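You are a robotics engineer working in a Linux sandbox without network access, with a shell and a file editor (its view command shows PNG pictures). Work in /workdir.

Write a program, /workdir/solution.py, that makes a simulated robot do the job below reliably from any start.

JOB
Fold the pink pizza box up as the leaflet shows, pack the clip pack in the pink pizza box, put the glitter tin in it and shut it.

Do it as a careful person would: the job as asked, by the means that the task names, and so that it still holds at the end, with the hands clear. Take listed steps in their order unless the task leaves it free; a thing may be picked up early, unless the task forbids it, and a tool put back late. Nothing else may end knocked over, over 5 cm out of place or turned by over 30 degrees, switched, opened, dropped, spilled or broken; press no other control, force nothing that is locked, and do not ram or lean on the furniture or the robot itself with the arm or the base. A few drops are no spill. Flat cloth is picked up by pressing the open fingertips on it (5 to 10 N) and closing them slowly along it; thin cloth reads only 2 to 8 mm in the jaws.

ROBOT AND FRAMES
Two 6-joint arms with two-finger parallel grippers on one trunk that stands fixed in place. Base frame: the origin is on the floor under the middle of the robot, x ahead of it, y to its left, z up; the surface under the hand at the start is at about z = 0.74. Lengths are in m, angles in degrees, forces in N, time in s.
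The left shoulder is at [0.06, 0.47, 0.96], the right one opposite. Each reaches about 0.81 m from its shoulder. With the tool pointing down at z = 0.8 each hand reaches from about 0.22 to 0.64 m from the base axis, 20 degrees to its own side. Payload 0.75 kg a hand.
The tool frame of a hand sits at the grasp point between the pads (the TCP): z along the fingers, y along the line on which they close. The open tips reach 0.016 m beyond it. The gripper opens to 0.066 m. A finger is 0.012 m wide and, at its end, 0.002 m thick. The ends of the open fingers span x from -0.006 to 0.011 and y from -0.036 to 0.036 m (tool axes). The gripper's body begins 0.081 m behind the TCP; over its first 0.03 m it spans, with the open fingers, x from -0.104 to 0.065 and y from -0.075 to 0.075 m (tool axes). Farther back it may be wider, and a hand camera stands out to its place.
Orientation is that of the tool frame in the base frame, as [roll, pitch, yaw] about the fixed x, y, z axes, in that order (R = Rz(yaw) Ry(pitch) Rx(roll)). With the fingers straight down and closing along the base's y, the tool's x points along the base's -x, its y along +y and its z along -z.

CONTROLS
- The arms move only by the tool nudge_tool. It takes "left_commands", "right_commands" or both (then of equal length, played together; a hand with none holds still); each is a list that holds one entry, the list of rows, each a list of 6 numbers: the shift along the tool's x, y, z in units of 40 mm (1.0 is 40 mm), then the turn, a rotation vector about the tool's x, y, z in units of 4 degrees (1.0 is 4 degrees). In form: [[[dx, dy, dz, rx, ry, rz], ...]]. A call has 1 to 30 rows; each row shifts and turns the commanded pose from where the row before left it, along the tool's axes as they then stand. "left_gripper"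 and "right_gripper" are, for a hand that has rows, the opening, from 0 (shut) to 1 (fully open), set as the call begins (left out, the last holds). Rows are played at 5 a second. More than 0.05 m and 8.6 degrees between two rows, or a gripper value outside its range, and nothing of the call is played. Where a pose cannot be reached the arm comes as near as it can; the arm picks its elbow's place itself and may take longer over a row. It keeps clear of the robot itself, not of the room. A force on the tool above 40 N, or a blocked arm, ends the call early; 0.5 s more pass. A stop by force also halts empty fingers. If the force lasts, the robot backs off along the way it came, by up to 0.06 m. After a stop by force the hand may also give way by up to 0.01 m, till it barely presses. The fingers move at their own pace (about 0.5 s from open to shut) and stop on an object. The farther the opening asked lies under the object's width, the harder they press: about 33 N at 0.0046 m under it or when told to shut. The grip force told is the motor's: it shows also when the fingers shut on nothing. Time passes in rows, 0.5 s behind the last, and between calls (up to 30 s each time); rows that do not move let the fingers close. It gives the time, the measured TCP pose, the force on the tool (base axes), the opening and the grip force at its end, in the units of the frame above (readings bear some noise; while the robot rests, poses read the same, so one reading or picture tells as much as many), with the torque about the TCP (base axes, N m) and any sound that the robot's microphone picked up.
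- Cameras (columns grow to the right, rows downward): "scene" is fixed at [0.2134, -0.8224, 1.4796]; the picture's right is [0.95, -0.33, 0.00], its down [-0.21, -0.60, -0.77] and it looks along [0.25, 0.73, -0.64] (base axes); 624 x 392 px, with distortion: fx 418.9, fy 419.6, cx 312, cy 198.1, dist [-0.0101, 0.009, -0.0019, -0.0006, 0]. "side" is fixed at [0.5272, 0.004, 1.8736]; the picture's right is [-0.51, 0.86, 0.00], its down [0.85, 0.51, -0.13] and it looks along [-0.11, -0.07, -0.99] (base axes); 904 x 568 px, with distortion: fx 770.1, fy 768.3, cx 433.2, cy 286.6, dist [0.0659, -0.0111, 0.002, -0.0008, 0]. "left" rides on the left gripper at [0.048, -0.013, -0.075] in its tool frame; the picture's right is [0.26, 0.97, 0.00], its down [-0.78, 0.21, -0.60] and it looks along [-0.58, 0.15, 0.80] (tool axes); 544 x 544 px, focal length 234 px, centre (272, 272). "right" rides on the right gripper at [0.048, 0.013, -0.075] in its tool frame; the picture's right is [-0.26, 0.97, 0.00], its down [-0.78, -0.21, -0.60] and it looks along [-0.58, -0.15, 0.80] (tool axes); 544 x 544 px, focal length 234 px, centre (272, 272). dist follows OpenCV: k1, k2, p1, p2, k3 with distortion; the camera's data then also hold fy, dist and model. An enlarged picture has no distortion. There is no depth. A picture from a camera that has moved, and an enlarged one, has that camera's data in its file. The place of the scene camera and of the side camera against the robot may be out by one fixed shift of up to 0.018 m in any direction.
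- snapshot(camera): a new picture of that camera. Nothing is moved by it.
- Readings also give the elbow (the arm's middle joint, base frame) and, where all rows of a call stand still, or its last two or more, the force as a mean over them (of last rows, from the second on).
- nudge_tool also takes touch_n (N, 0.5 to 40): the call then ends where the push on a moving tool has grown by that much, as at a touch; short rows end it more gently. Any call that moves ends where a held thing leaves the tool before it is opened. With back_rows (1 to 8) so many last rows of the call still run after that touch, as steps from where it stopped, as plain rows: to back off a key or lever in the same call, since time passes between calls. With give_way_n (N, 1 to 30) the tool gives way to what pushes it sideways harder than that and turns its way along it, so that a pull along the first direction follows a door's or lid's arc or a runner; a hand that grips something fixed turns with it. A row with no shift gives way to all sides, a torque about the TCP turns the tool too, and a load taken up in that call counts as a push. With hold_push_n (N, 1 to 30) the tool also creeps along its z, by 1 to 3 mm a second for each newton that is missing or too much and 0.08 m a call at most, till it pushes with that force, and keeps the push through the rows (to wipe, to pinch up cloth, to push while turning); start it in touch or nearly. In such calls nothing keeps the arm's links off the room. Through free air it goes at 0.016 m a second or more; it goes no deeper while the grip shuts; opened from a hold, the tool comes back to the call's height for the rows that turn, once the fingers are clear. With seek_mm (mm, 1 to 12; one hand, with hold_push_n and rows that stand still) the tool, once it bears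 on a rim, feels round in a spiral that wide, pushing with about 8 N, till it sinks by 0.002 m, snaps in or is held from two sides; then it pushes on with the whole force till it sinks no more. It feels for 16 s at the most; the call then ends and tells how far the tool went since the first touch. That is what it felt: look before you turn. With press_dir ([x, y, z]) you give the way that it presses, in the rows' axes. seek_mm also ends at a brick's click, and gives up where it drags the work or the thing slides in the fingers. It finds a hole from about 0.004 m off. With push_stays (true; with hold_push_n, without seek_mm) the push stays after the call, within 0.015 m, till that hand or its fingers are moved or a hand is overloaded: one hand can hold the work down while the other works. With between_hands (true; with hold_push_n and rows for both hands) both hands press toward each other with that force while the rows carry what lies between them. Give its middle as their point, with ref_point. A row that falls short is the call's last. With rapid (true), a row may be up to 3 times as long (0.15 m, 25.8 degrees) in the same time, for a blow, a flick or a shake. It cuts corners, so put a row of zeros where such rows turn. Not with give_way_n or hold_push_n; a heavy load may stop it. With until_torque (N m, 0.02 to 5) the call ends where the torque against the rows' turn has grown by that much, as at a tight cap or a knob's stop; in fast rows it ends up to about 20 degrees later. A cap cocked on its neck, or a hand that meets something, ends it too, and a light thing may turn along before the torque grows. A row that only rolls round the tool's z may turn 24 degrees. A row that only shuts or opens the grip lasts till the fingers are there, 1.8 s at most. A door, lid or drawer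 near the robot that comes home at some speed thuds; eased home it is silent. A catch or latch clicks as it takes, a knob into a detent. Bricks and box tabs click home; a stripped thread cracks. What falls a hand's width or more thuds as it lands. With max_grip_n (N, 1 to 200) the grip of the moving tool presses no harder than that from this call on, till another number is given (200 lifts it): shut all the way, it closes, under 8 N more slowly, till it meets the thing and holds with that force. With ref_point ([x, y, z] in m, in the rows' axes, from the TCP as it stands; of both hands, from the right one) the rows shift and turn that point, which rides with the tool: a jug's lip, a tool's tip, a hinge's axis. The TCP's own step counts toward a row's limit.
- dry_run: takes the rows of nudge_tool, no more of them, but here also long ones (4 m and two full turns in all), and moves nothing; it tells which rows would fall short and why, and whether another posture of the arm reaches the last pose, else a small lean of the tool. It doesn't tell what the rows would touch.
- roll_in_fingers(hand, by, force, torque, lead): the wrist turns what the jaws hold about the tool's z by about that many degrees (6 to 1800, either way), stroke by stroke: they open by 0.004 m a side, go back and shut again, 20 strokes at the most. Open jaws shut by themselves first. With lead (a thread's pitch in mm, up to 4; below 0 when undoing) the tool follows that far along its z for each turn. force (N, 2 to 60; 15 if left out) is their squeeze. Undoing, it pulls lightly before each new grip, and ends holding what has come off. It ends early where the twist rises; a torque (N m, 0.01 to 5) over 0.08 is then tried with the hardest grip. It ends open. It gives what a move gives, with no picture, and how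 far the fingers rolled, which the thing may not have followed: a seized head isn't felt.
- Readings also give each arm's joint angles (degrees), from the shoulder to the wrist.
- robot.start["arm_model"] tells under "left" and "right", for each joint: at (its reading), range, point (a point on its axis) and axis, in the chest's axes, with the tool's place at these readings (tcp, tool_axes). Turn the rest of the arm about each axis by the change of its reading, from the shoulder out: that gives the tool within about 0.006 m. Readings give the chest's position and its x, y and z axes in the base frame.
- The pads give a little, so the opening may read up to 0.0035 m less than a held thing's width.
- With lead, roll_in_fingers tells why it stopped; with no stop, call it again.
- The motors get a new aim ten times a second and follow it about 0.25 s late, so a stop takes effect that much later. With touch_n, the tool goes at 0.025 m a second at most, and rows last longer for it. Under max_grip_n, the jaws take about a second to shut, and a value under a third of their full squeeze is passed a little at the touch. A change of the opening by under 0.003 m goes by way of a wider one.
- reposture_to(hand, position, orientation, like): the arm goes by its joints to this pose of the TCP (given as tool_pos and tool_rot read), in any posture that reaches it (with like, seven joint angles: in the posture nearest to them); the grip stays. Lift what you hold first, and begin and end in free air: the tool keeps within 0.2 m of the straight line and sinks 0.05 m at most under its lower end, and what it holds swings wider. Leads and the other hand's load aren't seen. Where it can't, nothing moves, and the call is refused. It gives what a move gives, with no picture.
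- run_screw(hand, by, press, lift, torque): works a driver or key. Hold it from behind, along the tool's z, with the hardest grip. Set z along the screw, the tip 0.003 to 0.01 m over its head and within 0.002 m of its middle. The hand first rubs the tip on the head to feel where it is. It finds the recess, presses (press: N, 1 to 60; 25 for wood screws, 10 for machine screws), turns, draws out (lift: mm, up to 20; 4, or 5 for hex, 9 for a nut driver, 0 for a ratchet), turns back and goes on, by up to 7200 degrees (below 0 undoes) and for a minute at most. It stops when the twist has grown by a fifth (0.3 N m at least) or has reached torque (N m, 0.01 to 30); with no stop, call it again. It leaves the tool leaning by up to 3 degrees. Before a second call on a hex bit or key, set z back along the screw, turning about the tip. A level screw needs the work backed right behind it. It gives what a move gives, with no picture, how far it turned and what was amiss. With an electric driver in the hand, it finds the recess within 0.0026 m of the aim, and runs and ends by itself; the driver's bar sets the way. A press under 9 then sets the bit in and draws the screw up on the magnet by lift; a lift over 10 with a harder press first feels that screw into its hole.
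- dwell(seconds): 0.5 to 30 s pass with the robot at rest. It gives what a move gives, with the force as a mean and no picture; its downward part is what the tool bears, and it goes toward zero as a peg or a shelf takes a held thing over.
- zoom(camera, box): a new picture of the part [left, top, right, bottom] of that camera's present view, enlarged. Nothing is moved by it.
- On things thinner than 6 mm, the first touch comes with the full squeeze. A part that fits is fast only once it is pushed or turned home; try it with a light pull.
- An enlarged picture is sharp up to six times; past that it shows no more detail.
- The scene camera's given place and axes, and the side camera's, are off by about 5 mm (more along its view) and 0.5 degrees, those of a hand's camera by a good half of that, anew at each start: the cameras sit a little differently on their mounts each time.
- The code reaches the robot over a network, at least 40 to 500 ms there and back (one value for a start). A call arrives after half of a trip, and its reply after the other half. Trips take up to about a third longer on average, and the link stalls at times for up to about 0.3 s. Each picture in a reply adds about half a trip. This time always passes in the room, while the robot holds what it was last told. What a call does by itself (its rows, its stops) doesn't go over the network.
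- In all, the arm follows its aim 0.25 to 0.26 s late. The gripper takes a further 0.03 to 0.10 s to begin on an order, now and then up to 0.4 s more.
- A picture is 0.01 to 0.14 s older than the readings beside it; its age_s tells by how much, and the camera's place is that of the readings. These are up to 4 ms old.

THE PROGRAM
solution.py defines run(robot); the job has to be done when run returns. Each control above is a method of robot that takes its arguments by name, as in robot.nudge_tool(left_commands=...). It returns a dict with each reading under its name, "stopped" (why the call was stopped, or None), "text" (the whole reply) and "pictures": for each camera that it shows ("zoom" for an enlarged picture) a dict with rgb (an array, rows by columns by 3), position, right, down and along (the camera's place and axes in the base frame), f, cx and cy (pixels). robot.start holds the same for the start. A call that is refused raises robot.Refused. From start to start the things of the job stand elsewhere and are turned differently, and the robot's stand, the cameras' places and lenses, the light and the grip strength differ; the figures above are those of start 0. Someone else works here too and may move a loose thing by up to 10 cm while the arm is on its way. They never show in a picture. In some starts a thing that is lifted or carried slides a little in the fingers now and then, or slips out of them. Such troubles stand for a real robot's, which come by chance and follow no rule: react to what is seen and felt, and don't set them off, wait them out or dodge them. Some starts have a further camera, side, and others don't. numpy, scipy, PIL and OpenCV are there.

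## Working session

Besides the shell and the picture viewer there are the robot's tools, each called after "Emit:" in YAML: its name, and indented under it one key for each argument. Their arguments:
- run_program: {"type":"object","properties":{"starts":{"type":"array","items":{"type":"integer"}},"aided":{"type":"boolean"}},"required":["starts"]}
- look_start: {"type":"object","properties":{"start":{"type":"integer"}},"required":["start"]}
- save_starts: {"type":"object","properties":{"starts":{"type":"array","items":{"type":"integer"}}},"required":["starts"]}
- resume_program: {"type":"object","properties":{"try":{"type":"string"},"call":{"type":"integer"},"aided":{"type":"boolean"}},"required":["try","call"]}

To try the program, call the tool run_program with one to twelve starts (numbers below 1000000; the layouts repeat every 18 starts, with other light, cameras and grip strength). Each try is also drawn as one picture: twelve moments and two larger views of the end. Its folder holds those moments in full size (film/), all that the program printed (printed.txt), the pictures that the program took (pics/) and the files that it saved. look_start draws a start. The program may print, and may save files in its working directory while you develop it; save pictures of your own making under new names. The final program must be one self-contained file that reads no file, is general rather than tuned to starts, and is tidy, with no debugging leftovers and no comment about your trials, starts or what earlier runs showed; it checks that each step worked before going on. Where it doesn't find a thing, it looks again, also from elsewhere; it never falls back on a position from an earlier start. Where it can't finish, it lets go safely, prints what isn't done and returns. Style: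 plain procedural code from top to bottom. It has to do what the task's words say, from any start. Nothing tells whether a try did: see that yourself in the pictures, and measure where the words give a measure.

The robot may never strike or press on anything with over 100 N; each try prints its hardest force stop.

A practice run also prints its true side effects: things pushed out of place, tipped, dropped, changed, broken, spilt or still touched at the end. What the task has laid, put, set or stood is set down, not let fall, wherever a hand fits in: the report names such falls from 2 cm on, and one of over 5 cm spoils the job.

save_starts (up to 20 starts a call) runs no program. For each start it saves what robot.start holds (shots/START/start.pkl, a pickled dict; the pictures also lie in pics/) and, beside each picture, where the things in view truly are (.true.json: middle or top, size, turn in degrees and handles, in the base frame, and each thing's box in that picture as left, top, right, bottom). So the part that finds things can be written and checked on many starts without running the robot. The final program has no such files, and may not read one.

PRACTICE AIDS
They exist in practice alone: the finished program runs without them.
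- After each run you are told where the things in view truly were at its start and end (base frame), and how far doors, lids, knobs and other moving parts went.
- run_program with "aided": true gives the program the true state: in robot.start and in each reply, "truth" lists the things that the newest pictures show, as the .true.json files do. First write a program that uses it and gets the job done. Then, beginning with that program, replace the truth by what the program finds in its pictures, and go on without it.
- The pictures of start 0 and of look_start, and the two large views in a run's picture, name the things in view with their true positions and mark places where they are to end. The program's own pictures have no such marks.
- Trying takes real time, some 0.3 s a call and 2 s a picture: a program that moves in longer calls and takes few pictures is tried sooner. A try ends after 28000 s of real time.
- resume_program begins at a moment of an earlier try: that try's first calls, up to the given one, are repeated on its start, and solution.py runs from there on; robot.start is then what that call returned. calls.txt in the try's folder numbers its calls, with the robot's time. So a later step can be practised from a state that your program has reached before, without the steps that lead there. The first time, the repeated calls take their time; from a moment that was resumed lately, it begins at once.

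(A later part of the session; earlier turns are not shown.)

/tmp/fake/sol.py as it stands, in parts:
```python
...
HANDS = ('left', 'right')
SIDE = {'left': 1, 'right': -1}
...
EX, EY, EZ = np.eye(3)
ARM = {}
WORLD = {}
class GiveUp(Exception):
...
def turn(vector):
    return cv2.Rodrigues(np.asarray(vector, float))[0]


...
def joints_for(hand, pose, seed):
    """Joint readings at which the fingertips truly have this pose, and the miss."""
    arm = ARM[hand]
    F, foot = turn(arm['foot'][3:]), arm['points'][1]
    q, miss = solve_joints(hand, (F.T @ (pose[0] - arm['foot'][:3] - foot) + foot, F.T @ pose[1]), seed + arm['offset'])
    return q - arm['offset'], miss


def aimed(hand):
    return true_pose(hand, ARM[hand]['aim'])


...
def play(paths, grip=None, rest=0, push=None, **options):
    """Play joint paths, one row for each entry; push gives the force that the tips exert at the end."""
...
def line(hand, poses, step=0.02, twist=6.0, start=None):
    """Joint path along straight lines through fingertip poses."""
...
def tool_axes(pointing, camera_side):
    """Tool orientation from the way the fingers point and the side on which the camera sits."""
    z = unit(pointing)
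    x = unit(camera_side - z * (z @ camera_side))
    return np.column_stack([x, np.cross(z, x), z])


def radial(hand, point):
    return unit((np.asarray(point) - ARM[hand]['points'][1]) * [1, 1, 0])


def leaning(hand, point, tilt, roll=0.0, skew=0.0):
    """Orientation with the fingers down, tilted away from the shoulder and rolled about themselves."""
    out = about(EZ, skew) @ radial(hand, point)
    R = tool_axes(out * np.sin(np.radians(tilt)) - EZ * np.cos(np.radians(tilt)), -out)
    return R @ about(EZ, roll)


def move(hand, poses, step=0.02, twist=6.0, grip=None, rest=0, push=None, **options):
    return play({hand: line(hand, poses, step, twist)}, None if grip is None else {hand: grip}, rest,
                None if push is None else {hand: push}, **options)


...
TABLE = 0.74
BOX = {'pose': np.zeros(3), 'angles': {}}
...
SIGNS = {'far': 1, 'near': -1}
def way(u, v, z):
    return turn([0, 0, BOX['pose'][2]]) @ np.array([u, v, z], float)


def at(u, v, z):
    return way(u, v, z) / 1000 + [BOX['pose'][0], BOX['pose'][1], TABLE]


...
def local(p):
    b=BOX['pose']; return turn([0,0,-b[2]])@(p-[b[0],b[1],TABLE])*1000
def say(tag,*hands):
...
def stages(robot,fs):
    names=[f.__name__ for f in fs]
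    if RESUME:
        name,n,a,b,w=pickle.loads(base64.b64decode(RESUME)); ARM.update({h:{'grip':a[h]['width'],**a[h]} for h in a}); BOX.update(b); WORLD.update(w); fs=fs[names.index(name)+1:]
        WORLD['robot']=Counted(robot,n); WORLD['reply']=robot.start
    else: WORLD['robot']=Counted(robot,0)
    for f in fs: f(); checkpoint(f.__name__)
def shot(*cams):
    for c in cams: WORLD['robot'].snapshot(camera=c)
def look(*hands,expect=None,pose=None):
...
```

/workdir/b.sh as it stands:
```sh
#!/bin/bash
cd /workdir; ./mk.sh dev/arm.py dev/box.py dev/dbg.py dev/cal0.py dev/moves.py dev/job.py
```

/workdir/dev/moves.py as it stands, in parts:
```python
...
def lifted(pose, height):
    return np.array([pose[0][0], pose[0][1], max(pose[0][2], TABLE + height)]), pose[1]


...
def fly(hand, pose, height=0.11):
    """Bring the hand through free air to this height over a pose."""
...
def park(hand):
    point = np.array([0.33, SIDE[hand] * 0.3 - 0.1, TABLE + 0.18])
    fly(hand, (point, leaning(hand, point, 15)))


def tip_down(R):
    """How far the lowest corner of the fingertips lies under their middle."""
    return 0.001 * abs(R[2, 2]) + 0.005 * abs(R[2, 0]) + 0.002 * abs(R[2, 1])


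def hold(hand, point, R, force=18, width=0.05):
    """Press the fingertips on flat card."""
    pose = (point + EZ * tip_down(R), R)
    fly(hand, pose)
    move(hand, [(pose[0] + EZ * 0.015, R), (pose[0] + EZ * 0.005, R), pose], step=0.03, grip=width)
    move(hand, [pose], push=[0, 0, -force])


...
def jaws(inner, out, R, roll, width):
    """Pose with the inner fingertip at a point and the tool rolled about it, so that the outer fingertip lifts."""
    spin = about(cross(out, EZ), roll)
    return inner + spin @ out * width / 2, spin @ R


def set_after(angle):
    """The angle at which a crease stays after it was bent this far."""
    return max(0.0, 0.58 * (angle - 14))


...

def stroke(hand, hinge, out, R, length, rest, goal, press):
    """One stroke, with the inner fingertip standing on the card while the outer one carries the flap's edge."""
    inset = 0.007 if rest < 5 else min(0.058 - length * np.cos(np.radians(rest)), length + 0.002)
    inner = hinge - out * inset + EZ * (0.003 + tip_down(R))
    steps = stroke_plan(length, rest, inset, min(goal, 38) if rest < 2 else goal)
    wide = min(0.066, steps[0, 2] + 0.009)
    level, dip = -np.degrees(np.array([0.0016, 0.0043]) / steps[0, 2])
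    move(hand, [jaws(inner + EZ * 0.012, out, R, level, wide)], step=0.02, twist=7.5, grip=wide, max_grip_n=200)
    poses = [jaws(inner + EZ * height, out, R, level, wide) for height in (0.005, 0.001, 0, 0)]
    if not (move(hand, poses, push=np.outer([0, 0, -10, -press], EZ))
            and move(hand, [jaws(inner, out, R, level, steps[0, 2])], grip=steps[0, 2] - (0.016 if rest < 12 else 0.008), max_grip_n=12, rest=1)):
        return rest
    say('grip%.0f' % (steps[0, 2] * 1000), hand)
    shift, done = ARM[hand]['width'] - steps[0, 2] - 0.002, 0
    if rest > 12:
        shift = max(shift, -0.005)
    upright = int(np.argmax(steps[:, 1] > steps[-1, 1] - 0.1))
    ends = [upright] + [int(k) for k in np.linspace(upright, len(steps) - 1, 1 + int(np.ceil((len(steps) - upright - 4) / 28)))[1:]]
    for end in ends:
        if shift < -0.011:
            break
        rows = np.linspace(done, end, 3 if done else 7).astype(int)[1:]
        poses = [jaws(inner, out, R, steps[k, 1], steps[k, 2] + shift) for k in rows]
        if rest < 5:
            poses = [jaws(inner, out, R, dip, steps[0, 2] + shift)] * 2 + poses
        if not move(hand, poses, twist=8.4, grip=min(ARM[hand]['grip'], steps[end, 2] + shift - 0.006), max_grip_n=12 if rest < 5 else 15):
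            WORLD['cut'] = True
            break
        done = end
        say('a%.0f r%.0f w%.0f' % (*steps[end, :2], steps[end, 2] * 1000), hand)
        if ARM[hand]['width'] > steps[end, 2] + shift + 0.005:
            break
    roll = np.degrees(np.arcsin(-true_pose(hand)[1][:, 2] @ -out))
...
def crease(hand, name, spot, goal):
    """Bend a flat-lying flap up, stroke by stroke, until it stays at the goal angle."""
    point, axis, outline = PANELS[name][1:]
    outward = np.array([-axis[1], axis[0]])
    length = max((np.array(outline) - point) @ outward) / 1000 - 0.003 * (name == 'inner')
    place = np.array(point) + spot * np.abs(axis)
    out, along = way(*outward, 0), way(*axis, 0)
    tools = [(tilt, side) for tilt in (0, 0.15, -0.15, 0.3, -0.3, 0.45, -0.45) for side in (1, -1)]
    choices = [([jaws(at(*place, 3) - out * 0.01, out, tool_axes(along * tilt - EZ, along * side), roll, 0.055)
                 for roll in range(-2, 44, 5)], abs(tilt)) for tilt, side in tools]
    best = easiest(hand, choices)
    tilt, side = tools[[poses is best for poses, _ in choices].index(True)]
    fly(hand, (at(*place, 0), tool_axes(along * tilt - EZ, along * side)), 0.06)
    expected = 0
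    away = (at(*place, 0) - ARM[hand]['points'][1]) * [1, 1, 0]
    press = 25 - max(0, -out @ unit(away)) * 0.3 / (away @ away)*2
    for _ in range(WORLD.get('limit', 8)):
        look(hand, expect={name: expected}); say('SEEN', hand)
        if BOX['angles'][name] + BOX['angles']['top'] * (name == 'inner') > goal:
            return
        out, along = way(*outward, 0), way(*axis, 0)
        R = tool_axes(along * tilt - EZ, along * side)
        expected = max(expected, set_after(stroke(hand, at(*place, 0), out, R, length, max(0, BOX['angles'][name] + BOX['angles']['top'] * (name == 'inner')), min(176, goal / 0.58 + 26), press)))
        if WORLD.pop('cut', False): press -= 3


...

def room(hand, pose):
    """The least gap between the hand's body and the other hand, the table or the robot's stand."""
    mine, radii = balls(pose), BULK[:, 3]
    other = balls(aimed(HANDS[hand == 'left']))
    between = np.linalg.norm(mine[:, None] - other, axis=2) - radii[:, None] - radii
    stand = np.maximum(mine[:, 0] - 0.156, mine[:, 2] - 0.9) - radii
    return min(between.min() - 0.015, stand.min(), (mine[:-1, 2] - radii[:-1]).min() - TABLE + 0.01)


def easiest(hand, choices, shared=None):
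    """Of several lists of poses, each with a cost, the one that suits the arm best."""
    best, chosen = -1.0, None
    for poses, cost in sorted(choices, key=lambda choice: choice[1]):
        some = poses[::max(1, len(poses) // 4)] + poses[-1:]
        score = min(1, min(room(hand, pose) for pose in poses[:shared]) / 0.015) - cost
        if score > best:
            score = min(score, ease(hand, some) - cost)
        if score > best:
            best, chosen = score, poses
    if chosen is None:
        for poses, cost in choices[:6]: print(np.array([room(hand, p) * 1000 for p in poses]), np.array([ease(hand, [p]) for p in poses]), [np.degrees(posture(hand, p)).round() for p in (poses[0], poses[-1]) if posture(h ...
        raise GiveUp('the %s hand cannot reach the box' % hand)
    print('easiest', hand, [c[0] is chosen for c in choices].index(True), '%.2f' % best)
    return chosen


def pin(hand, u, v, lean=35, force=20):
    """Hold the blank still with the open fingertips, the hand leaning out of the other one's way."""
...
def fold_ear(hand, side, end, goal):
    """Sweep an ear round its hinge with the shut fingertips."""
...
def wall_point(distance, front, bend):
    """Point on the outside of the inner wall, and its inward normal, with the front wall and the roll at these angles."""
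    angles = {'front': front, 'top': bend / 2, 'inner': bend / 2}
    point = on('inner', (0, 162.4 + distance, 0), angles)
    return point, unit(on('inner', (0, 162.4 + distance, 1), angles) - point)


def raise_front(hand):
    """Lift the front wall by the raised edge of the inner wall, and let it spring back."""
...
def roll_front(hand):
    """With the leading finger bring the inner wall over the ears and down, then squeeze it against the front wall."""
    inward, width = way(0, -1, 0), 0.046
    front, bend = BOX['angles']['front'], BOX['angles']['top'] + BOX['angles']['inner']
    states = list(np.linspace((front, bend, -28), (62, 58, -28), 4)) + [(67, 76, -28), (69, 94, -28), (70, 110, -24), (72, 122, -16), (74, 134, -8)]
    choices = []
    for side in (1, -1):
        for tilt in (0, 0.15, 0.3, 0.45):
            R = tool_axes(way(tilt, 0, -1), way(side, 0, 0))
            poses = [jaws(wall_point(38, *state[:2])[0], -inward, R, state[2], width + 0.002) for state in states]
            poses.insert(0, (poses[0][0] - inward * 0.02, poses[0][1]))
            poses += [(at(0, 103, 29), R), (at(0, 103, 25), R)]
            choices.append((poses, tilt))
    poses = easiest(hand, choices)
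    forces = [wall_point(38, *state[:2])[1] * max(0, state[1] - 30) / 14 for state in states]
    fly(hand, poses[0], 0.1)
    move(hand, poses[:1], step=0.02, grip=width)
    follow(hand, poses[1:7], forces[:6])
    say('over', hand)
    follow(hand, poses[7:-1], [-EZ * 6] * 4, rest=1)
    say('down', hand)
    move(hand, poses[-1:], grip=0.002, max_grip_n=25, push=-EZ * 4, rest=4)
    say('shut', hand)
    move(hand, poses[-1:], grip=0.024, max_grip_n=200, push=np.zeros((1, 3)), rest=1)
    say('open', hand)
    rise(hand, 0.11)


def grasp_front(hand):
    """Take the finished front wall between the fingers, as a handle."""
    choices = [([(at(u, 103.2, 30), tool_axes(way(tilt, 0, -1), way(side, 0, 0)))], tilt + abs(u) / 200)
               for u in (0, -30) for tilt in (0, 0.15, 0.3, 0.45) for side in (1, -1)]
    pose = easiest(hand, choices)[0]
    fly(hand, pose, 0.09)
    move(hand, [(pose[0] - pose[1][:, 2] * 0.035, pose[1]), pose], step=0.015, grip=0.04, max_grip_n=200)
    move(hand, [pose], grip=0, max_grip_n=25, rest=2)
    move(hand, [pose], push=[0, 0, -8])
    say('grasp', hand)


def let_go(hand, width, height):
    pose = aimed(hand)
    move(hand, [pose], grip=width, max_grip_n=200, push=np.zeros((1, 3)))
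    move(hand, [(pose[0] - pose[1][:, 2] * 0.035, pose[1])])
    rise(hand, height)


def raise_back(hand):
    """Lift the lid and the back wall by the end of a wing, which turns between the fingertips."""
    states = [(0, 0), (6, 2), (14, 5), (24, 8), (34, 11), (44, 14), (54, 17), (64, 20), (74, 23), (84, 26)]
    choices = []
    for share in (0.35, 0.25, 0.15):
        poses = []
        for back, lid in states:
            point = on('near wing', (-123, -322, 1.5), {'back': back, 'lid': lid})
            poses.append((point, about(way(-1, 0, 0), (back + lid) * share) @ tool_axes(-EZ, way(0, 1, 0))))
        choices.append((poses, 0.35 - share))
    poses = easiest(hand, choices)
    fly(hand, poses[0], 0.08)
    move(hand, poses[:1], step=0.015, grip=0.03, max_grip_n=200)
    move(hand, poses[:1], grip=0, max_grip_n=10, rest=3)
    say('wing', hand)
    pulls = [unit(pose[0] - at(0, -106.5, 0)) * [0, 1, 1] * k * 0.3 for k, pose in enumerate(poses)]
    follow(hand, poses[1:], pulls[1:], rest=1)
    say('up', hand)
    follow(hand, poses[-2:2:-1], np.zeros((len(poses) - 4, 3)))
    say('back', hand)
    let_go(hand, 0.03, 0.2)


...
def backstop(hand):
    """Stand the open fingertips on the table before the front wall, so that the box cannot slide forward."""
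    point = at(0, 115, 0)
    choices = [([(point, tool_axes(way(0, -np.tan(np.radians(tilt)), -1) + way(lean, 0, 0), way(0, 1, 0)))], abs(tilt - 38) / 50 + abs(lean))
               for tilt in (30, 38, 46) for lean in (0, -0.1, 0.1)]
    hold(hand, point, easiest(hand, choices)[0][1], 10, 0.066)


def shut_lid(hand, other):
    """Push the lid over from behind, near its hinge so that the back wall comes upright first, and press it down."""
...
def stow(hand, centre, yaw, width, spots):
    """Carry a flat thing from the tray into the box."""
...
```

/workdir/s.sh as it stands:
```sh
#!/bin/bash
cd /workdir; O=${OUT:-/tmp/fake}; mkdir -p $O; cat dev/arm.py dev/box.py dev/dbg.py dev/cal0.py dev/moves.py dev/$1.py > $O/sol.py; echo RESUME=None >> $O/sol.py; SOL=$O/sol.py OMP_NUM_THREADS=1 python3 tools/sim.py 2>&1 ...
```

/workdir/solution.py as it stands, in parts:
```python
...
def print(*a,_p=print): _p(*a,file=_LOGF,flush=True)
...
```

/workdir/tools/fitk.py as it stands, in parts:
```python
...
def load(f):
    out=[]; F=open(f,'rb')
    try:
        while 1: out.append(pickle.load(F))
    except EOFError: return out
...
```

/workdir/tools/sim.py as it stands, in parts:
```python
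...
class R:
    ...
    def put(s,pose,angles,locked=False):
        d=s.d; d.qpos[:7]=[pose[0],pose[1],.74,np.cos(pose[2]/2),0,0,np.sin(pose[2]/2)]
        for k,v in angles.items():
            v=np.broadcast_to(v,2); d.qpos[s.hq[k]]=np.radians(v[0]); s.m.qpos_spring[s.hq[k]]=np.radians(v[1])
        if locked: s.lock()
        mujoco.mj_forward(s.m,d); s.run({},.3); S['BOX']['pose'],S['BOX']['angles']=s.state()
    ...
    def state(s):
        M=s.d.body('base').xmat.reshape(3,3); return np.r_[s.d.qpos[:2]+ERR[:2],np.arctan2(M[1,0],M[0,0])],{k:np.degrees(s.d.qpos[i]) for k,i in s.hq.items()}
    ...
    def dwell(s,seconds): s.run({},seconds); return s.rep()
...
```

```bash
cd /workdir
cat > /tmp/a.py <<'E'
import pickle,sys,numpy as np
S={}; import os; os.chdir('/tmp'); exec(open('/workdir/runs/029_start0/solution.py').read(),S); np.set_printoptions(precision=1,suppress=True,linewidth=200)
for st in (0,12,1):
    d=f'/workdir/runs/029_start{st}/'; _,n,A,B,W=pickle.load(open(d+'cp_begin.pkl','rb')); S['ARM'].update(A); f=open(d+'servo.pkl','rb'); print(st,B['pose'])
    while 1:
        r=pickle.load(f); h=r['h']
        if r['n']>38 and st!=1 or r['n']>50: break
        p=S['true_pose'](h,r['q0'])[0]; a=S['true_pose'](h,r['aim'])[0]
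        print(r['n'],h[0],(p-[0,0,.74])*1000,'e',(p-a)*1000,'push',r['push'],'F',r['r']['force'],r['r']['gripper_width'])
E
python3 /tmp/a.py; grep -h ' off ' runs/029_start{0,1,5}/log.txt | cut -c1-200
```

```text
0 [ 0.4 -0.1  0.4]
28 l [395.4  41.4 104.8] e [-1.2  2.9 98.4] push [0. 0. 0.] F [-3.4, 3.5, 6.2] 0.0
29 l [397.4  39.2   7.8] e [0.9 0.7 1.4] push [ 0.  0. -6.] F [-5.2, 5.7, 16.4] 0.0
31 r [ 512.7 -274.6  102.9] e [-6.8 -1.2 98. ] push [0. 0. 0.] F [-2.8, -1.4, 10.7] 0.0
32 r [ 518.7 -273.     6.6] e [-0.8  0.5  1.8] push [ 0.  0. -6.] F [-6.2, -2.2, 19.9] 0.0
33 l [398.   38.8   7. ] e [28.  53.8  0.6] push [-1.5 -3.  -6. ] F [1.0, 7.9, 13.1] 0.0
33 r [ 518.8 -273.1    6.5] e [163.8  76.9   1.7] push [-3.1 -1.5 -6. ] F [4.7, 1.5, 4.2] 0.0
34 l [380.2 -10.2   7.1] e [  10.2    4.8 -102.9] push [0. 0. 0.] F [0.7, -0.1, -2.4] 0.0
34 r [ 354.3 -352.5    6.1] e [  -0.7   -2.5 -103.9] push [0. 0. 0.] F [0.7, 0.3, -1.6] 0.0
38 l [360.9 -15.8 106.2] e [-0.2  0.6 99.6] push [0. 0. 0.] F [-2.9, 4.2, 4.7] 0.0657
12 [ 0.4 -0.1 -0.5]
28 l [459.6 -12.9  98.9] e [-3.4  5.9 92.5] push [0. 0. 0.] F [0.0, 0.9, 0.7] 0.0001
29 l [464.5 -19.1   7.2] e [ 1.6 -0.3  0.8] push [ 0.  0. -6.] F [-1.9, 2.2, 10.3] 0.0001
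31 r [ 284.7 -305.1  104.8] e [ -1.6  -1.3 100. ] push [0. 0. 0.] F [0.3, -0.4, 2.7] 0.0
32 r [ 285.5 -305.3    5.7] e [-0.8 -1.5  0.9] push [ 0.  0. -6.] F [0.6, 0.0, 10.4] 0.0
33 l [464.2 -18.8   4.5] e [94.2 -3.8 -1.9] push [-3.4  0.1 -6. ] F [4.9, -3.6, 3.6] 0.0001
33 r [ 285.6 -305.7    5.8] e [-69.4  44.3   1. ] push [ 2.8 -1.9 -6. ] F [-11.3, 0.6, 20.0] 0.0
34 l [373.7 -11.1   4.6] e [   3.7    3.9 -105.4] push [0. 0. 0.] F [-0.3, -0.7, -1.7] 0.0001
34 r [ 350.7 -346.1    5.4] e [  -4.3    3.9 -104.6] push [0. 0. 0.] F [0.4, 0.7, -2.1] 0.0
38 l [397.8  -7.  100.1] e [-4.   3.9 93.4] push [0. 0. 0.] F [-2.6, 2.2, 2.6] 0.0656
1 [ 0.3 -0.1 -0.2]
28 l [328.5  28.4 104.7] e [-0.2  2.5 98.4] push [0. 0. 0.] F [-2.0, 2.4, 3.0] 0.0003
29 l [329.5  25.7   7.1] e [ 0.8 -0.2  0.7] push [ 0.  0. -6.] F [-3.1, 4.7, 14.6] 0.0003
31 r [ 244.6 -300.8  105.6] e [ -0.9  -1.9 100.8] push [0. 0. 0.] F [0.6, -0.5, 1.3] 0.0
32 r [ 245.4 -299.    37.1] e [-0.1 -0.1 32.2] push [ 0.  0. -6.] F [0.0, 0.7, 1.1] 0.0
33 l [330.6  24.6   5.9] e [-39.4  39.6  -0.5] push [ 2.4 -2.3 -6. ] F [-3.8, 4.4, 11.6] 0.0003
33 r [ 240.6 -303.6   13.9] e [-114.4   46.4    9. ] push [ 3.2 -1.3 -6.2] F [-0.6, -1.5, 1.4] 0.0
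34 l [332.2  21.9   6. ] e [   0.   -0. -104.] push [0. 0. 0.] F [0.3, -0.5, -2.6] 0.0003
34 r [ 239.3 -306.1   10.7] e [  0.    0.  -99.3] push [0. 0. 0.] F [0.1, 0.5, -2.5] 0.0
38 l [313.3  27.8  93.6] e [-3.5  2.9 86.9] push [0. 0. 0.] F [-1.2, 2.5, 2.4] 0.0662
39 l [314.3  23.2   7.3] e [-2.5 -1.7  0.7] push [  0.   0. -20.] F [-2.6, 3.3, 22.2] 0.0662
42 r [ 370.9 -192.1   54.6] e [-29.    0.9  39.6] push [0. 0. 0.] F [-2.6, -2.4, -0.3] 0.0651
43 r [ 398.  -193.3   15.2] e [-1.8 -0.3 12.2] push [ -0.  -0. -25.] F [1.5, 1.9, 22.8] 0.0651
44 r [ 397.3 -193.7   -0.4] e [ 1.9 -1.7 -3.6] push [ -0.  -0. -25.] F [2.5, 2.6, 21.8] 0.0572
45 r [ 393.8 -192.9   -0.2] e [  3.8  -2.1 -19.1] push [ -0.  -0. -25.] F [0.3, 2.1, 18.1] 0.0384
46 r [ 387.1 -191.1   12.5] e [ 3.3 -1.6 -1.7] push [ 0.  0. -7.] F [4.6, 1.5, 13.4] 0.0388
47 r [ 387.1 -191.    12.8] e [-11.3   1.7  -2.2] push [ 0.  0. -7.] F [-1.9, -2.4, 8.6] 0.0651
48 r [ 397.  -194.9   12.6] e [ -3.2  -1.9 -41.4] push [0. 0. 0.] F [0.7, 0.1, -1.5] 0.0657
50 r [ 400.4 -192.5   52.9] e [ 0.6  0.4 37.8] push [0. 0. 0.] F [-1.8, -1.5, 1.2] 0.0657
left off [-1.3  0.  -0.2  3.4 -0.2  1.2] mount [ 0.2  3.  -1.3] [ 0.2  0.1 -0.1] foot [-2.2  0.   1.1] [-0.1  0.1  0. ] chi 0.63
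right off [-0.2 -0.5  0.6  1.  -2.2 -2.5] mount [-0.7  1.2  2.2] [ 0.1 -0.3 -0.1] foot [-5.   0.5  1.3] [ 0.  0. -0.] chi 0.52
left off [ 0.5  0.5 -0.2 -2.6  0.1 -1.5] mount [-2.8 -0.5 -0.2] [-0.   0.1  0.1] foot [-0.6 -2.7  0.4] [ 0.2 -0.2 -0. ] chi 0.69
right off [-0.3  0.3 -0.2  1.1  0.5 -0.2] mount [-2.2  1.  -1.4] [-0.1 -0.1 -0. ] foot [ 1.6 -1.7  0.3] [-0. -0. -0.] chi 0.50
left off [ 0.3  0.1 -0.3 -0.7 -1.4 -3.4] mount [-0.7  2.2  1.6] [ 0.1 -0.   0.1] foot [-4.5  0.6 -0.5] [-0.1  0.1 -0. ] chi 0.59
right off [-1.  -0.1  0.5  2.3 -1.1  4. ] mount [-2.5  3.1  0.6] [-0.1 -0.2  0.1] foot [-3.4  0.2  0.1] [-0.1 -0.1 -0. ] chi 0.68
```

```bash
cd /workdir; for c in "SIDE=84 EAR=82" "SIDE=78 EAR=75"; do env $c W=190 ./s.sh s2 | grep -vE "^(CP|easiest|pin|under)"; done; python3 tools/see.py 25.5 31 12 180 0 1.5 0 100
```

```text
Traceback (most recent call last):
  File "solution.py", line 498, in rise
    move(hand, [lifted(aimed(hand), height)], step=0.025, grip=grip, push=np.zeros((1, 3)))
    ~~~~^^^^^^^^^^^^^^^^^^^^^^^^^^^^^^^^^^^^^^^^^^^^^^^^^^^^^^^^^^^^^^^^^^^^^^^^^^^^^^^^^^^
  File "solution.py", line 267, in move
    return play({hand: line(hand, poses, step, twist)}, None if grip is None else {hand: grip}, rest,
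                       ~~~~^^^^^^^^^^^^^^^^^^^^^^^^^^
  File "solution.py", line 205, in line
    raise GiveUp('the %s hand cannot reach %s' % (hand, np.round(p2, 3)))
GiveUp: the left hand cannot reach [ 0.4 -0.   0.8]
raised  t18 l 2,97,79 e2,2,-4 F-9,15,5 w-0.0 ffe=86 front=67 inner=34 nfe=86 top=37 B365,-140,0
seen    t19 l 1,209,89 e1,1,1 F10,-9,-4 w-0.0 ffe=82 front=30 inner=14 nfe=82 top=13 B365,-140,0
over    t27 l -1,109,47 e-1,3,-7 F-9,15,7 w46.0 ffe=86 front=67 inner=47 nfe=86 top=59 B365,-140,0
down    t29 l -2,104,20 e-2,1,-9 F-24,40,5 w46.2 far=89 ffe=90 front=88 inner=72 near=89 nfe=90 top=78 B365,-140,0
shut    t30 l -3,104,15 e-3,1,-10 F10,-18,5 w8.4 front=89 inner=91 top=90 B364,-139,0
open    t31 l -3,105,13 e-3,2,-12 F6,-11,-0 w24.0  B364,-139,0
 sim t=31 calls=16 real 8s {'click': 29}
 end front=89 top=89 inner=90 far=90 ffe=90 near=90 nfe=90
Traceback (most recent call last):
  File "solution.py", line 498, in rise
    move(hand, [lifted(aimed(hand), height)], step=0.025, grip=grip, push=np.zeros((1, 3)))
    ~~~~^^^^^^^^^^^^^^^^^^^^^^^^^^^^^^^^^^^^^^^^^^^^^^^^^^^^^^^^^^^^^^^^^^^^^^^^^^^^^^^^^^^
  File "solution.py", line 267, in move
    return play({hand: line(hand, poses, step, twist)}, None if grip is None else {hand: grip}, rest,
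                       ~~~~^^^^^^^^^^^^^^^^^^^^^^^^^^
  File "solution.py", line 205, in line
    raise GiveUp('the %s hand cannot reach %s' % (hand, np.round(p2, 3)))
GiveUp: the left hand cannot reach [ 0.4 -0.   0.8]
raised  t18 l 2,97,79 e2,2,-4 F-9,15,5 w-0.0 far=76 ffe=83 front=67 inner=34 near=76 nfe=83 top=38 B365,-140,0
seen    t19 l 1,209,89 e1,1,1 F10,-9,-4 w0.0 far=78 ffe=75 front=30 inner=14 near=78 nfe=75 top=14 B365,-140,0
over    t27 l -1,109,49 e-1,2,-6 F-10,16,8 w46.0 far=83 ffe=87 front=68 inner=48 near=83 nfe=87 top=56 B365,-140,0
down    t29 l -2,104,20 e-2,1,-9 F-24,40,5 w46.2 far=89 ffe=90 front=88 inner=73 near=89 nfe=90 top=78 B365,-140,0
shut    t30 l -3,105,15 e-3,2,-10 F10,-18,5 w8.4 front=89 inner=91 top=90 B364,-139,0
open    t31 l -3,105,13 e-3,2,-12 F7,-12,-0 w24.0  B364,-139,0
 sim t=31 calls=16 real 8s {'click': 29}
 end front=89 top=89 inner=90 far=90 ffe=90 near=90 nfe=90
```

```bash
cd /workdir; python3 - <<'E'
s=open('dev/moves.py').read()
def rep(a,b):
    global s
    assert a in s,a
    s=s.replace(a,b)
def sub(name,nxt,text):
    global s
    a=s.index('def '+name+'('); b=s.index('def '+nxt+'(') if nxt else len(s); s=s[:a]+text.strip('\n')+'\n\n\n'+s[b:]
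sub('rise','fly','''
def rise(hand, height):
    """Take the load off the tips and lift them to this height over the table."""
    p, R = lifted(aimed(hand), height)
    if aimed(hand)[0][2] < TABLE + height - 0.005:
        back = next((d for d in (0, 0.01, 0.02) if joints_for(hand, (p - radial(hand, p) * d, R), ARM[hand]['aim'])[1] < 0.0005), 0.03)
        move(hand, [(p - radial(hand, p) * back, R)], step=0.025, push=np.zeros((1, 3)))
''')
sub('drag','jaws','''
def drag(goal):
    """Slide and turn the blank to a pose, with the shut fingertips of both hands pressed on it."""
    start, spots, paths, pushes = BOX['pose'].copy(), {}, {}, {}
    count = int(2 + (np.linalg.norm(goal[:2] - start[:2]) + 0.3 * abs(goal[2] - start[2])) / 0.012)
    for hand, v in (('left', 130), ('right', -230)):
        choices = []
        for u in range(-75, 90, 25):
            points = [turn([0, 0, pose[2]]) @ [u / 1000, v / 1000, 0.003] + [*pose[:2], TABLE] for pose in np.linspace(start, goal, count + 1)]
            for tilt in (5, 15, 25, 45):
                R = leaning(hand, points[0], tilt, 0, -15 * SIDE[hand])
                cost = np.mean([abs(point[0] - 0.36) for point in (points[0], points[-1])]) * 8 + abs(tilt - 18) / 80
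                choices.append(([(point + EZ * tip_down(R), R) for point in points], cost))
        spots[hand] = easiest(hand, choices, alone=True)
        hold(hand, spots[hand][0][0] - EZ * tip_down(spots[hand][0][1]), spots[hand][0][1], 12, 0)
    for hand in HANDS:
        paths[hand] = line(hand, spots[hand][1:], step=1)
        pull = spots[hand][-1][0] - spots[hand][0][0]
        pushes[hand] = np.tile(5 * pull / (np.linalg.norm(pull) + 0.005) - 12 * EZ, (count, 1))
    play(paths, push=pushes)
    BOX['pose'] = goal
    play({hand: line(hand, [lifted(aimed(hand), 0.11)], step=0.025) for hand in HANDS},
         push={hand: np.zeros((1, 3)) for hand in HANDS})
''')
rep('def easiest(hand, choices, shared=None):','def easiest(hand, choices, shared=None, alone=False):')
rep('min(room(hand, pose) for pose','min(room(hand, pose, alone) for pose')
rep('def room(hand, pose):','def room(hand, pose, alone=False):')
rep('between.min() - 0.015,','between.min() - 0.015 + alone,')
rep('def stroke(hand, hinge, out, R, length, rest, goal, press):','def stroke(hand, hinge, out, R, length, rest, goal, press, deeper):')
rep('np.array([0.0016, 0.0043])','(np.array([0.0019, 0.0043]) + deeper)')
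rep("poses = [jaws(inner, out, R, dip, steps[0, 2] + shift)] * 2 + poses","poses = [jaws(inner, out, R, roll, steps[0, 2] + shift) for roll in (dip, dip, dip + 3)] + poses")
rep("max_grip_n=12, rest=1)","max_grip_n=12, rest=1 + (rest < 5))")
rep("    for _ in range(WORLD.get('limit', 8)):\n","    depths = [0, 0.001, 0, 0.002, -0.0008, 0.001, 0.003, 0, 0, 0, 0]\n    for _ in range(10):\n")
a=s.index("        expected = max(expected"); b=s.index("        if WORLD.pop")
s=s[:a]+'''        rest = max(0, BOX['angles'][name] + BOX['angles']['top'] * (name == 'inner'))
        expected = max(expected, set_after(stroke(hand, at(*place, 0), out, R, length, rest, min(176, goal / 0.58 + 32), press - 4 * (rest > 12), depths.pop(0) * (rest < 5))))
'''+s[b:]
rep("forces = [wall_point(38, *state[:2])[1] * max(0, state[1] - 30) / 14","forces = [wall_point(38, *state[:2])[1] * max(0, state[1] - 30) / 20")
rep("[-EZ * 6] * 4","[-EZ * 3.5] * 4"); rep("max_grip_n=25, push=-EZ * 4","max_grip_n=25, push=-EZ * 1")
rep("poses += [(at(0, 103, 29), R), (at(0, 103, 25), R)]","poses += [(at(0, 104, 29), R), (at(0, 103, 26), R)]")
sub('grasp_front','let_go','''
def grasp_wall(hand, choices, press):
    """Take an upright wall between the fingers from above."""
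    pose = easiest(hand, choices)[0]
    fly(hand, pose, 0.09)
    move(hand, [(pose[0] - pose[1][:, 2] * 0.035, pose[1]), pose], step=0.02, grip=0.04, max_grip_n=200)
    move(hand, [pose], grip=0, max_grip_n=25, rest=2)
    move(hand, [pose], push=[0, 0, -press])
    say('grasp', hand)


def grasp_front(hand):
    grasp_wall(hand, [([(at(u, 103.2, 30), tool_axes(way(tilt, 0, -1), way(side, 0, 0)))], tilt + abs(u) / 200)
                      for u in (0, -30) for tilt in (0, 0.15, 0.3, 0.45) for side in (1, -1)], 8)


def grasp_side(hand, side):
    grasp_wall(hand, [([(at(SIGNS[side] * 101.5, -10, 34), tool_axes(way(0, tilt, -1), way(0, -1, 0)))], abs(tilt - 0.6))
                      for tilt in (0.7, 0.6, 0.45, 0.3)], 12)
''')
sub('slide','stow','''
def slide(hand, goal, press):
    """Slide the box to a pose with the hand that holds it down."""
    p, R = aimed(hand)
    spin = turn([0, 0, goal[2] - BOX['pose'][2]])
    pose = (spin @ (p - at(0, 0, 0)) + [goal[0], goal[1], TABLE], spin @ R)
    pull, held = (pose[0] - p) / (np.linalg.norm(pose[0] - p) + 0.005), ARM[hand]['push']
    move(hand, [pose], step=0.012, twist=3, push=[press * (0.4 * pull - EZ)], rest=1)
    move(hand, [pose], push=held)
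    BOX['pose'] = np.array(goal, float)
''')
rep("grip=0, max_grip_n=10, rest=3)","grip=0, max_grip_n=WORLD.get('wing', 10), rest=3)")
open('dev/moves.py','w').write(s)
E
cat > dev/job.py <<'E'
import os
def glide(x,y=-.12): slide('left',[x,y,0],0); look('right'); say('glide')
def place():
    goal=np.array([.355,-.15,0])
    for _ in range(3):
        drag(goal.copy()); look('left','right'); say('drag')
        if (np.abs(BOX['pose']-goal)<[.012,.015,.04]).all(): break
def far_side():
    park('left'); crease('right','inner',-40,10); park('right'); look('right'); pin('left',0,130); crease('right','far',-60,81)
def near_side():
    slide('left',[.395,-.14,0],16); look('right'); say('tow'); crease('right','near',-60,81)
def front_ears():
    park('left')
    for s in('near','far'):
        look('left'); grasp_side('right',s); look('left'); fold_ear('left',s,1,158); look('left',expect={s+' front ear':82}); let_go('right',.04,.09); say('seen','left')
def front_up():
    pin('right',0,-45,45); look('left')
    raise_front('left'); look('left',expect={'front':32,'top':14,'inner':14}); say('seen','left')
    park('left'); slide('right',[.335,-.105,0],16); look('left'); say('tow')
def front_roll():
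    roll_front('left'); park('right'); look('left',expect={'front':90,'top':90,'inner':90,'far':90,'near':90,'far front ear':90,'near front ear':90}); say('seen','left')
    if BOX['angles']['front']<80: raise GiveUp('front')
def back_ears():
    grasp_front('left')
    for s in('far','near'):
        glide(.40 if s=='near' else .36)
        fold_ear('right',s,-1,165); look('right',expect={s+' back ear':87}); say('seen','right')
def wings():
    g=[84,84,90][VAR%3]
    crease('right','near wing',-270,g); crease('right','flap',0,[72,90][VAR%2])
    glide(.36); crease('right','far wing',-270,g); glide(.40)
def back_up():
    WORLD['wing']=[10,20][VAR//2%2]
    raise_back('right'); look('right','left',expect={'back':26,'lid':9}); say('seen','right')
def goods():
    slide('left',[.39,-.09,0],0); let_go('left',.03,.15); look('left')
    T={t['name']:t for t in WORLD['things']}; c=T['clip pack']
    stow('left',np.array(c['centre']),[c['yaw']+90,c['yaw']-90],.05,[((42,15),-90),((-42,15),-90)])
    stow('left',np.array(T['glitter tin']['centre']),range(-135,90,45),.053,[((-42*np.sign(local(aimed('left')[0])[0]),35),-60)])
def shut():
    look('left','right'); backstop('left'); shut_lid('right','left'); look('left','right'); say('seen'); WORLD['robot'].dwell(seconds=3); look('left','right'); say('end'); shot('scene')
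VAR={'1':0,'2':1,'5':2,'6':3,'15':4,'17':5}.get(os.getcwd().split('start')[-1],0)
def run(robot):
    WORLD.setdefault('things',robot.start.get('truth'))
    stages(robot,[begin,place,far_side,near_side,front_ears,front_up,front_roll,back_ears,wings,back_up,goods,shut])
E
./b.sh; grep easiest /tmp/fake/log.txt | tr '\n' ';'; for s in 1 6 12 0; do ST=$s TL=30 ./b.sh | grep -E "drag|Give|ok"; done
```

```text
fake ok t=686 calls=500
  stroke:616>crease>far_side hands 29
  stroke:608>crease>far_side hands 30
  stroke:618>crease>far_side hands 30
  fold_ear:733>front_ears hands 24
  fold_ear:735>front_ears hands 26
  fly:509>grasp_wall>grasp_side>front_ears hands 23
  fold_ear:732>front_ears left leaflet -7
  raise_front:761>front_up left table 27
  raise_front:763>front_up left table 25
  slide:905>front_up right card 7
  slide:906>front_up right card 7
  rise:500>roll_front>front_roll hands 26
  rise:500>fly>park>front_roll hands 26
  shut_lid:878>shut right card 1
  shut_lid:882>shut right card 1
  shut_lid:887>shut hands 28
  shut_lid:889>shut hands 30
easiest left 13 0.81;easiest right 12 0.70;easiest right 1 1.00;easiest left 5 1.00;easiest right 0 1.00;easiest right 0 1.00;easiest right 1 1.00;easiest left 57 0.53;easiest right 1 1.00;easiest left 79 0.33;easiest right 4 0.90;easiest left 0 1.00;easiest left 4 1.00;easiest left 0 1.00;easiest right 1 1.00;easiest right 1 1.00;easiest right 0 1.00;easiest right 0 1.00;easiest right 2 0.85;easiest right 1 0.90;easiest left 14 0.84;easiest left 21 0.70;easiest left 3 1.00;easiest right 0 1.00;fake ok t=687 calls=500
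  stroke:616>crease>far_side hands 29
  stroke:608>crease>far_side hands 30
  stroke:618>crease>far_side hands 30
fake ok t=688 calls=500
  stroke:616>crease>far_side hands 29
  stroke:608>crease>far_side hands 30
  stroke:618>crease>far_side hands 30
fake ok t=687 calls=500
  stroke:616>crease>far_side hands 29
  stroke:608>crease>far_side hands 30
  stroke:618>crease>far_side hands 30
fake ok t=689 calls=500
  hold:526>drag>place right leaflet -20
  hold:527>drag>place right leaflet -20
  drag:548>place right leaflet -13
  stroke:616>crease>far_side hands 29
  stroke:608>crease>far_side hands 30
  stroke:618>crease>far_side hands 30
```

```bash
cd /workdir; cat > dev/s3.py <<'E'
def place(): WORLD['robot'].r.put([.395,-.14,0],{'far':84,'near':84,'far front ear':-7,'near front ear':-7,'inner':12})
def ears():
    park('left')
    for s in('near','far'):
        look('left'); grasp_side('right',s); look('left'); fold_ear('left',s,1,158); look('left'); let_go('right',.04,.09); say('seen','left')
    pin('right',0,-45,45); look('left')
    raise_front('left'); look('left'); say('seen','left')
    park('left'); slide('right',[.335,-.105,0],16); look('left'); say('tow')
    roll_front('left'); say('end')
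def run(robot): stages(robot,[begin,place,ears])
E
(OUT=/tmp/f1 W=170 ./s.sh s3 | grep -vE "^(CP|easiest)") > /tmp/o1 & OUT=/tmp/f2 WING=86 FLAP=86 W=170 ./s.sh s4 | grep -vE "^(CP|easiest)" > /tmp/o2; wait; cat /tmp/o1 /tmp/o2
```

```text
grasp   t13 r -102,-10,34 e-0,0,-0 F-5,-5,20 w2.4 far=84 ffe=-7.0 inner=12 near=88 nfe=-7.0 B396,-141,-1
nfe     t20 l -79,70,22 e2,4,-6 F-9,21,4 w0.1 nfe=153 B396,-141,-1
seen    t24 l -68,108,94 e1,-0,4 F8,-11,-2 w0.0 near=84 nfe=80 B396,-142,-1
grasp   t30 r 100,-9,31 e-1,1,-3 F-9,-5,17 w2.4 far=87 B393,-144,0
ffe     t36 l 86,71,18 e4,5,-6 F-20,26,4 w-0.1 ffe=163 B393,-144,0
seen    t41 l 79,107,95 e1,0,5 F10,-13,-2 w0.0 far=84 ffe=81 B393,-144,0
under   t52 l -0,223,3 e-0,0,-0 F-9,8,10 w-0.0  B393,-144,0
raised  t55 l 2,98,79 e2,2,-4 F-12,15,4 w-0.0 ffe=85 front=66 inner=33 near=83 nfe=85 top=40 B393,-145,0
seen    t57 l 1,209,89 e1,1,2 F11,-9,-4 w-0.0 ffe=81 front=29 inner=12 near=84 nfe=80 top=15 B393,-145,0
tow     t63  B345,-107,1
over    t69 l 0,109,50 e0,2,-4 F-8,13,7 w46.0 ffe=85 front=65 inner=46 nfe=85 top=57 B345,-107,1
down    t70 l 0,101,28 e0,-3,-1 F-10,18,6 w46.3 far=90 ffe=89 front=85 inner=76 near=90 nfe=89 top=64 B345,-107,1
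shut    t72 l -0,104,26 e-0,1,0 F-5,8,9 w8.6 front=90 inner=91 top=90 B345,-107,1
open    t73 l -0,103,23 e-0,-0,-3 F-3,6,3 w24.0  B345,-107,1
end     t75  B345,-107,1
 sim t=75 calls=44 real 26s {'click': 71}
 end front=89 top=89 inner=90 far=90 ffe=90 near=90 nfe=90
Traceback (most recent call last):
  File "solution.py", line 940, in back
    park('left'); crease('right','inner',-40,10); park('right'); look('right'); pin('left',0,130); crease('right','far',-60,81)
    ^^^^^^^^^^^^^^^^^^^^^^^^
  File "solution.py", line 876, in shut_lid
    poses = easiest(hand, choices, 12)
  File "solution.py", line 702, in easiest
    raise GiveUp('the %s hand cannot reach the box' % hand)
GiveUp: the right hand cannot reach the box
grasp   t12 l 0,105,24 e0,2,-6 F-16,25,11 w8.6 far=90 fbe=87 ffe=90 fw=86 flap=86 front=89 inner=90 near=90 nbe=87 nfe=90 nw=86 top=91 B400,-128,-0
wing    t18 r -99,-322,28 e0,0,0 F1,0,11 w2.6  B400,-128,-0
up      t21 r -100,-28,199 e-1,2,2 F-9,-14,-2 w0.0  B401,-126,-0
back    t25 r -99,-279,132 e0,-0,1 F-1,0,9 w-0.0  B401,-126,-0
seen    t28  B401,-126,-0
[-39.1 -39.1  58.1 128.2 158.1 158.3 146.9  88.5  53.9  57.6  63.3  73.   84.4 102.4  93.   55.7  22.5  11.   -0.4] [1. 1. 1. 1. 1. 1. 1. 1. 1. 1. 1. 1. 1. 1. 1. 1. 1. 1.
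[-39.1 -39.1  58.1 128.2 135.  135.2 135.3  88.5  53.9  57.6  63.3  73.   84.4 102.4  92.1  55.   21.9  10.3  -1.1] [1. 1. 1. 1. 1. 1. 1. 1. 1. 1. 1. 1. 1. 1. 1. 1. 1. 1.
[-39.1 -39.1  58.1  90.5 104.4 104.6  94.8  88.5  53.9  57.6  63.3  73.   84.4 102.4  89.4  52.9  19.3   8.3  -3.1] [ 1.   1.   1.   1.   1.   1.   1.  -9.   0.4  0.4  0.
 sim t=36 calls=20 real 9s {}
 end front=89 top=89 inner=90 flap=86 far=90 ffe=90 fbe=87 fw=86 near=90 nfe=90 nbe=87 nw=86
```

```bash
cd /workdir; OUT=/tmp/f2 python3 tools/see.py 17.6 19.8 12 180 0 1.1 0 -290
```

```text
(no output)
```

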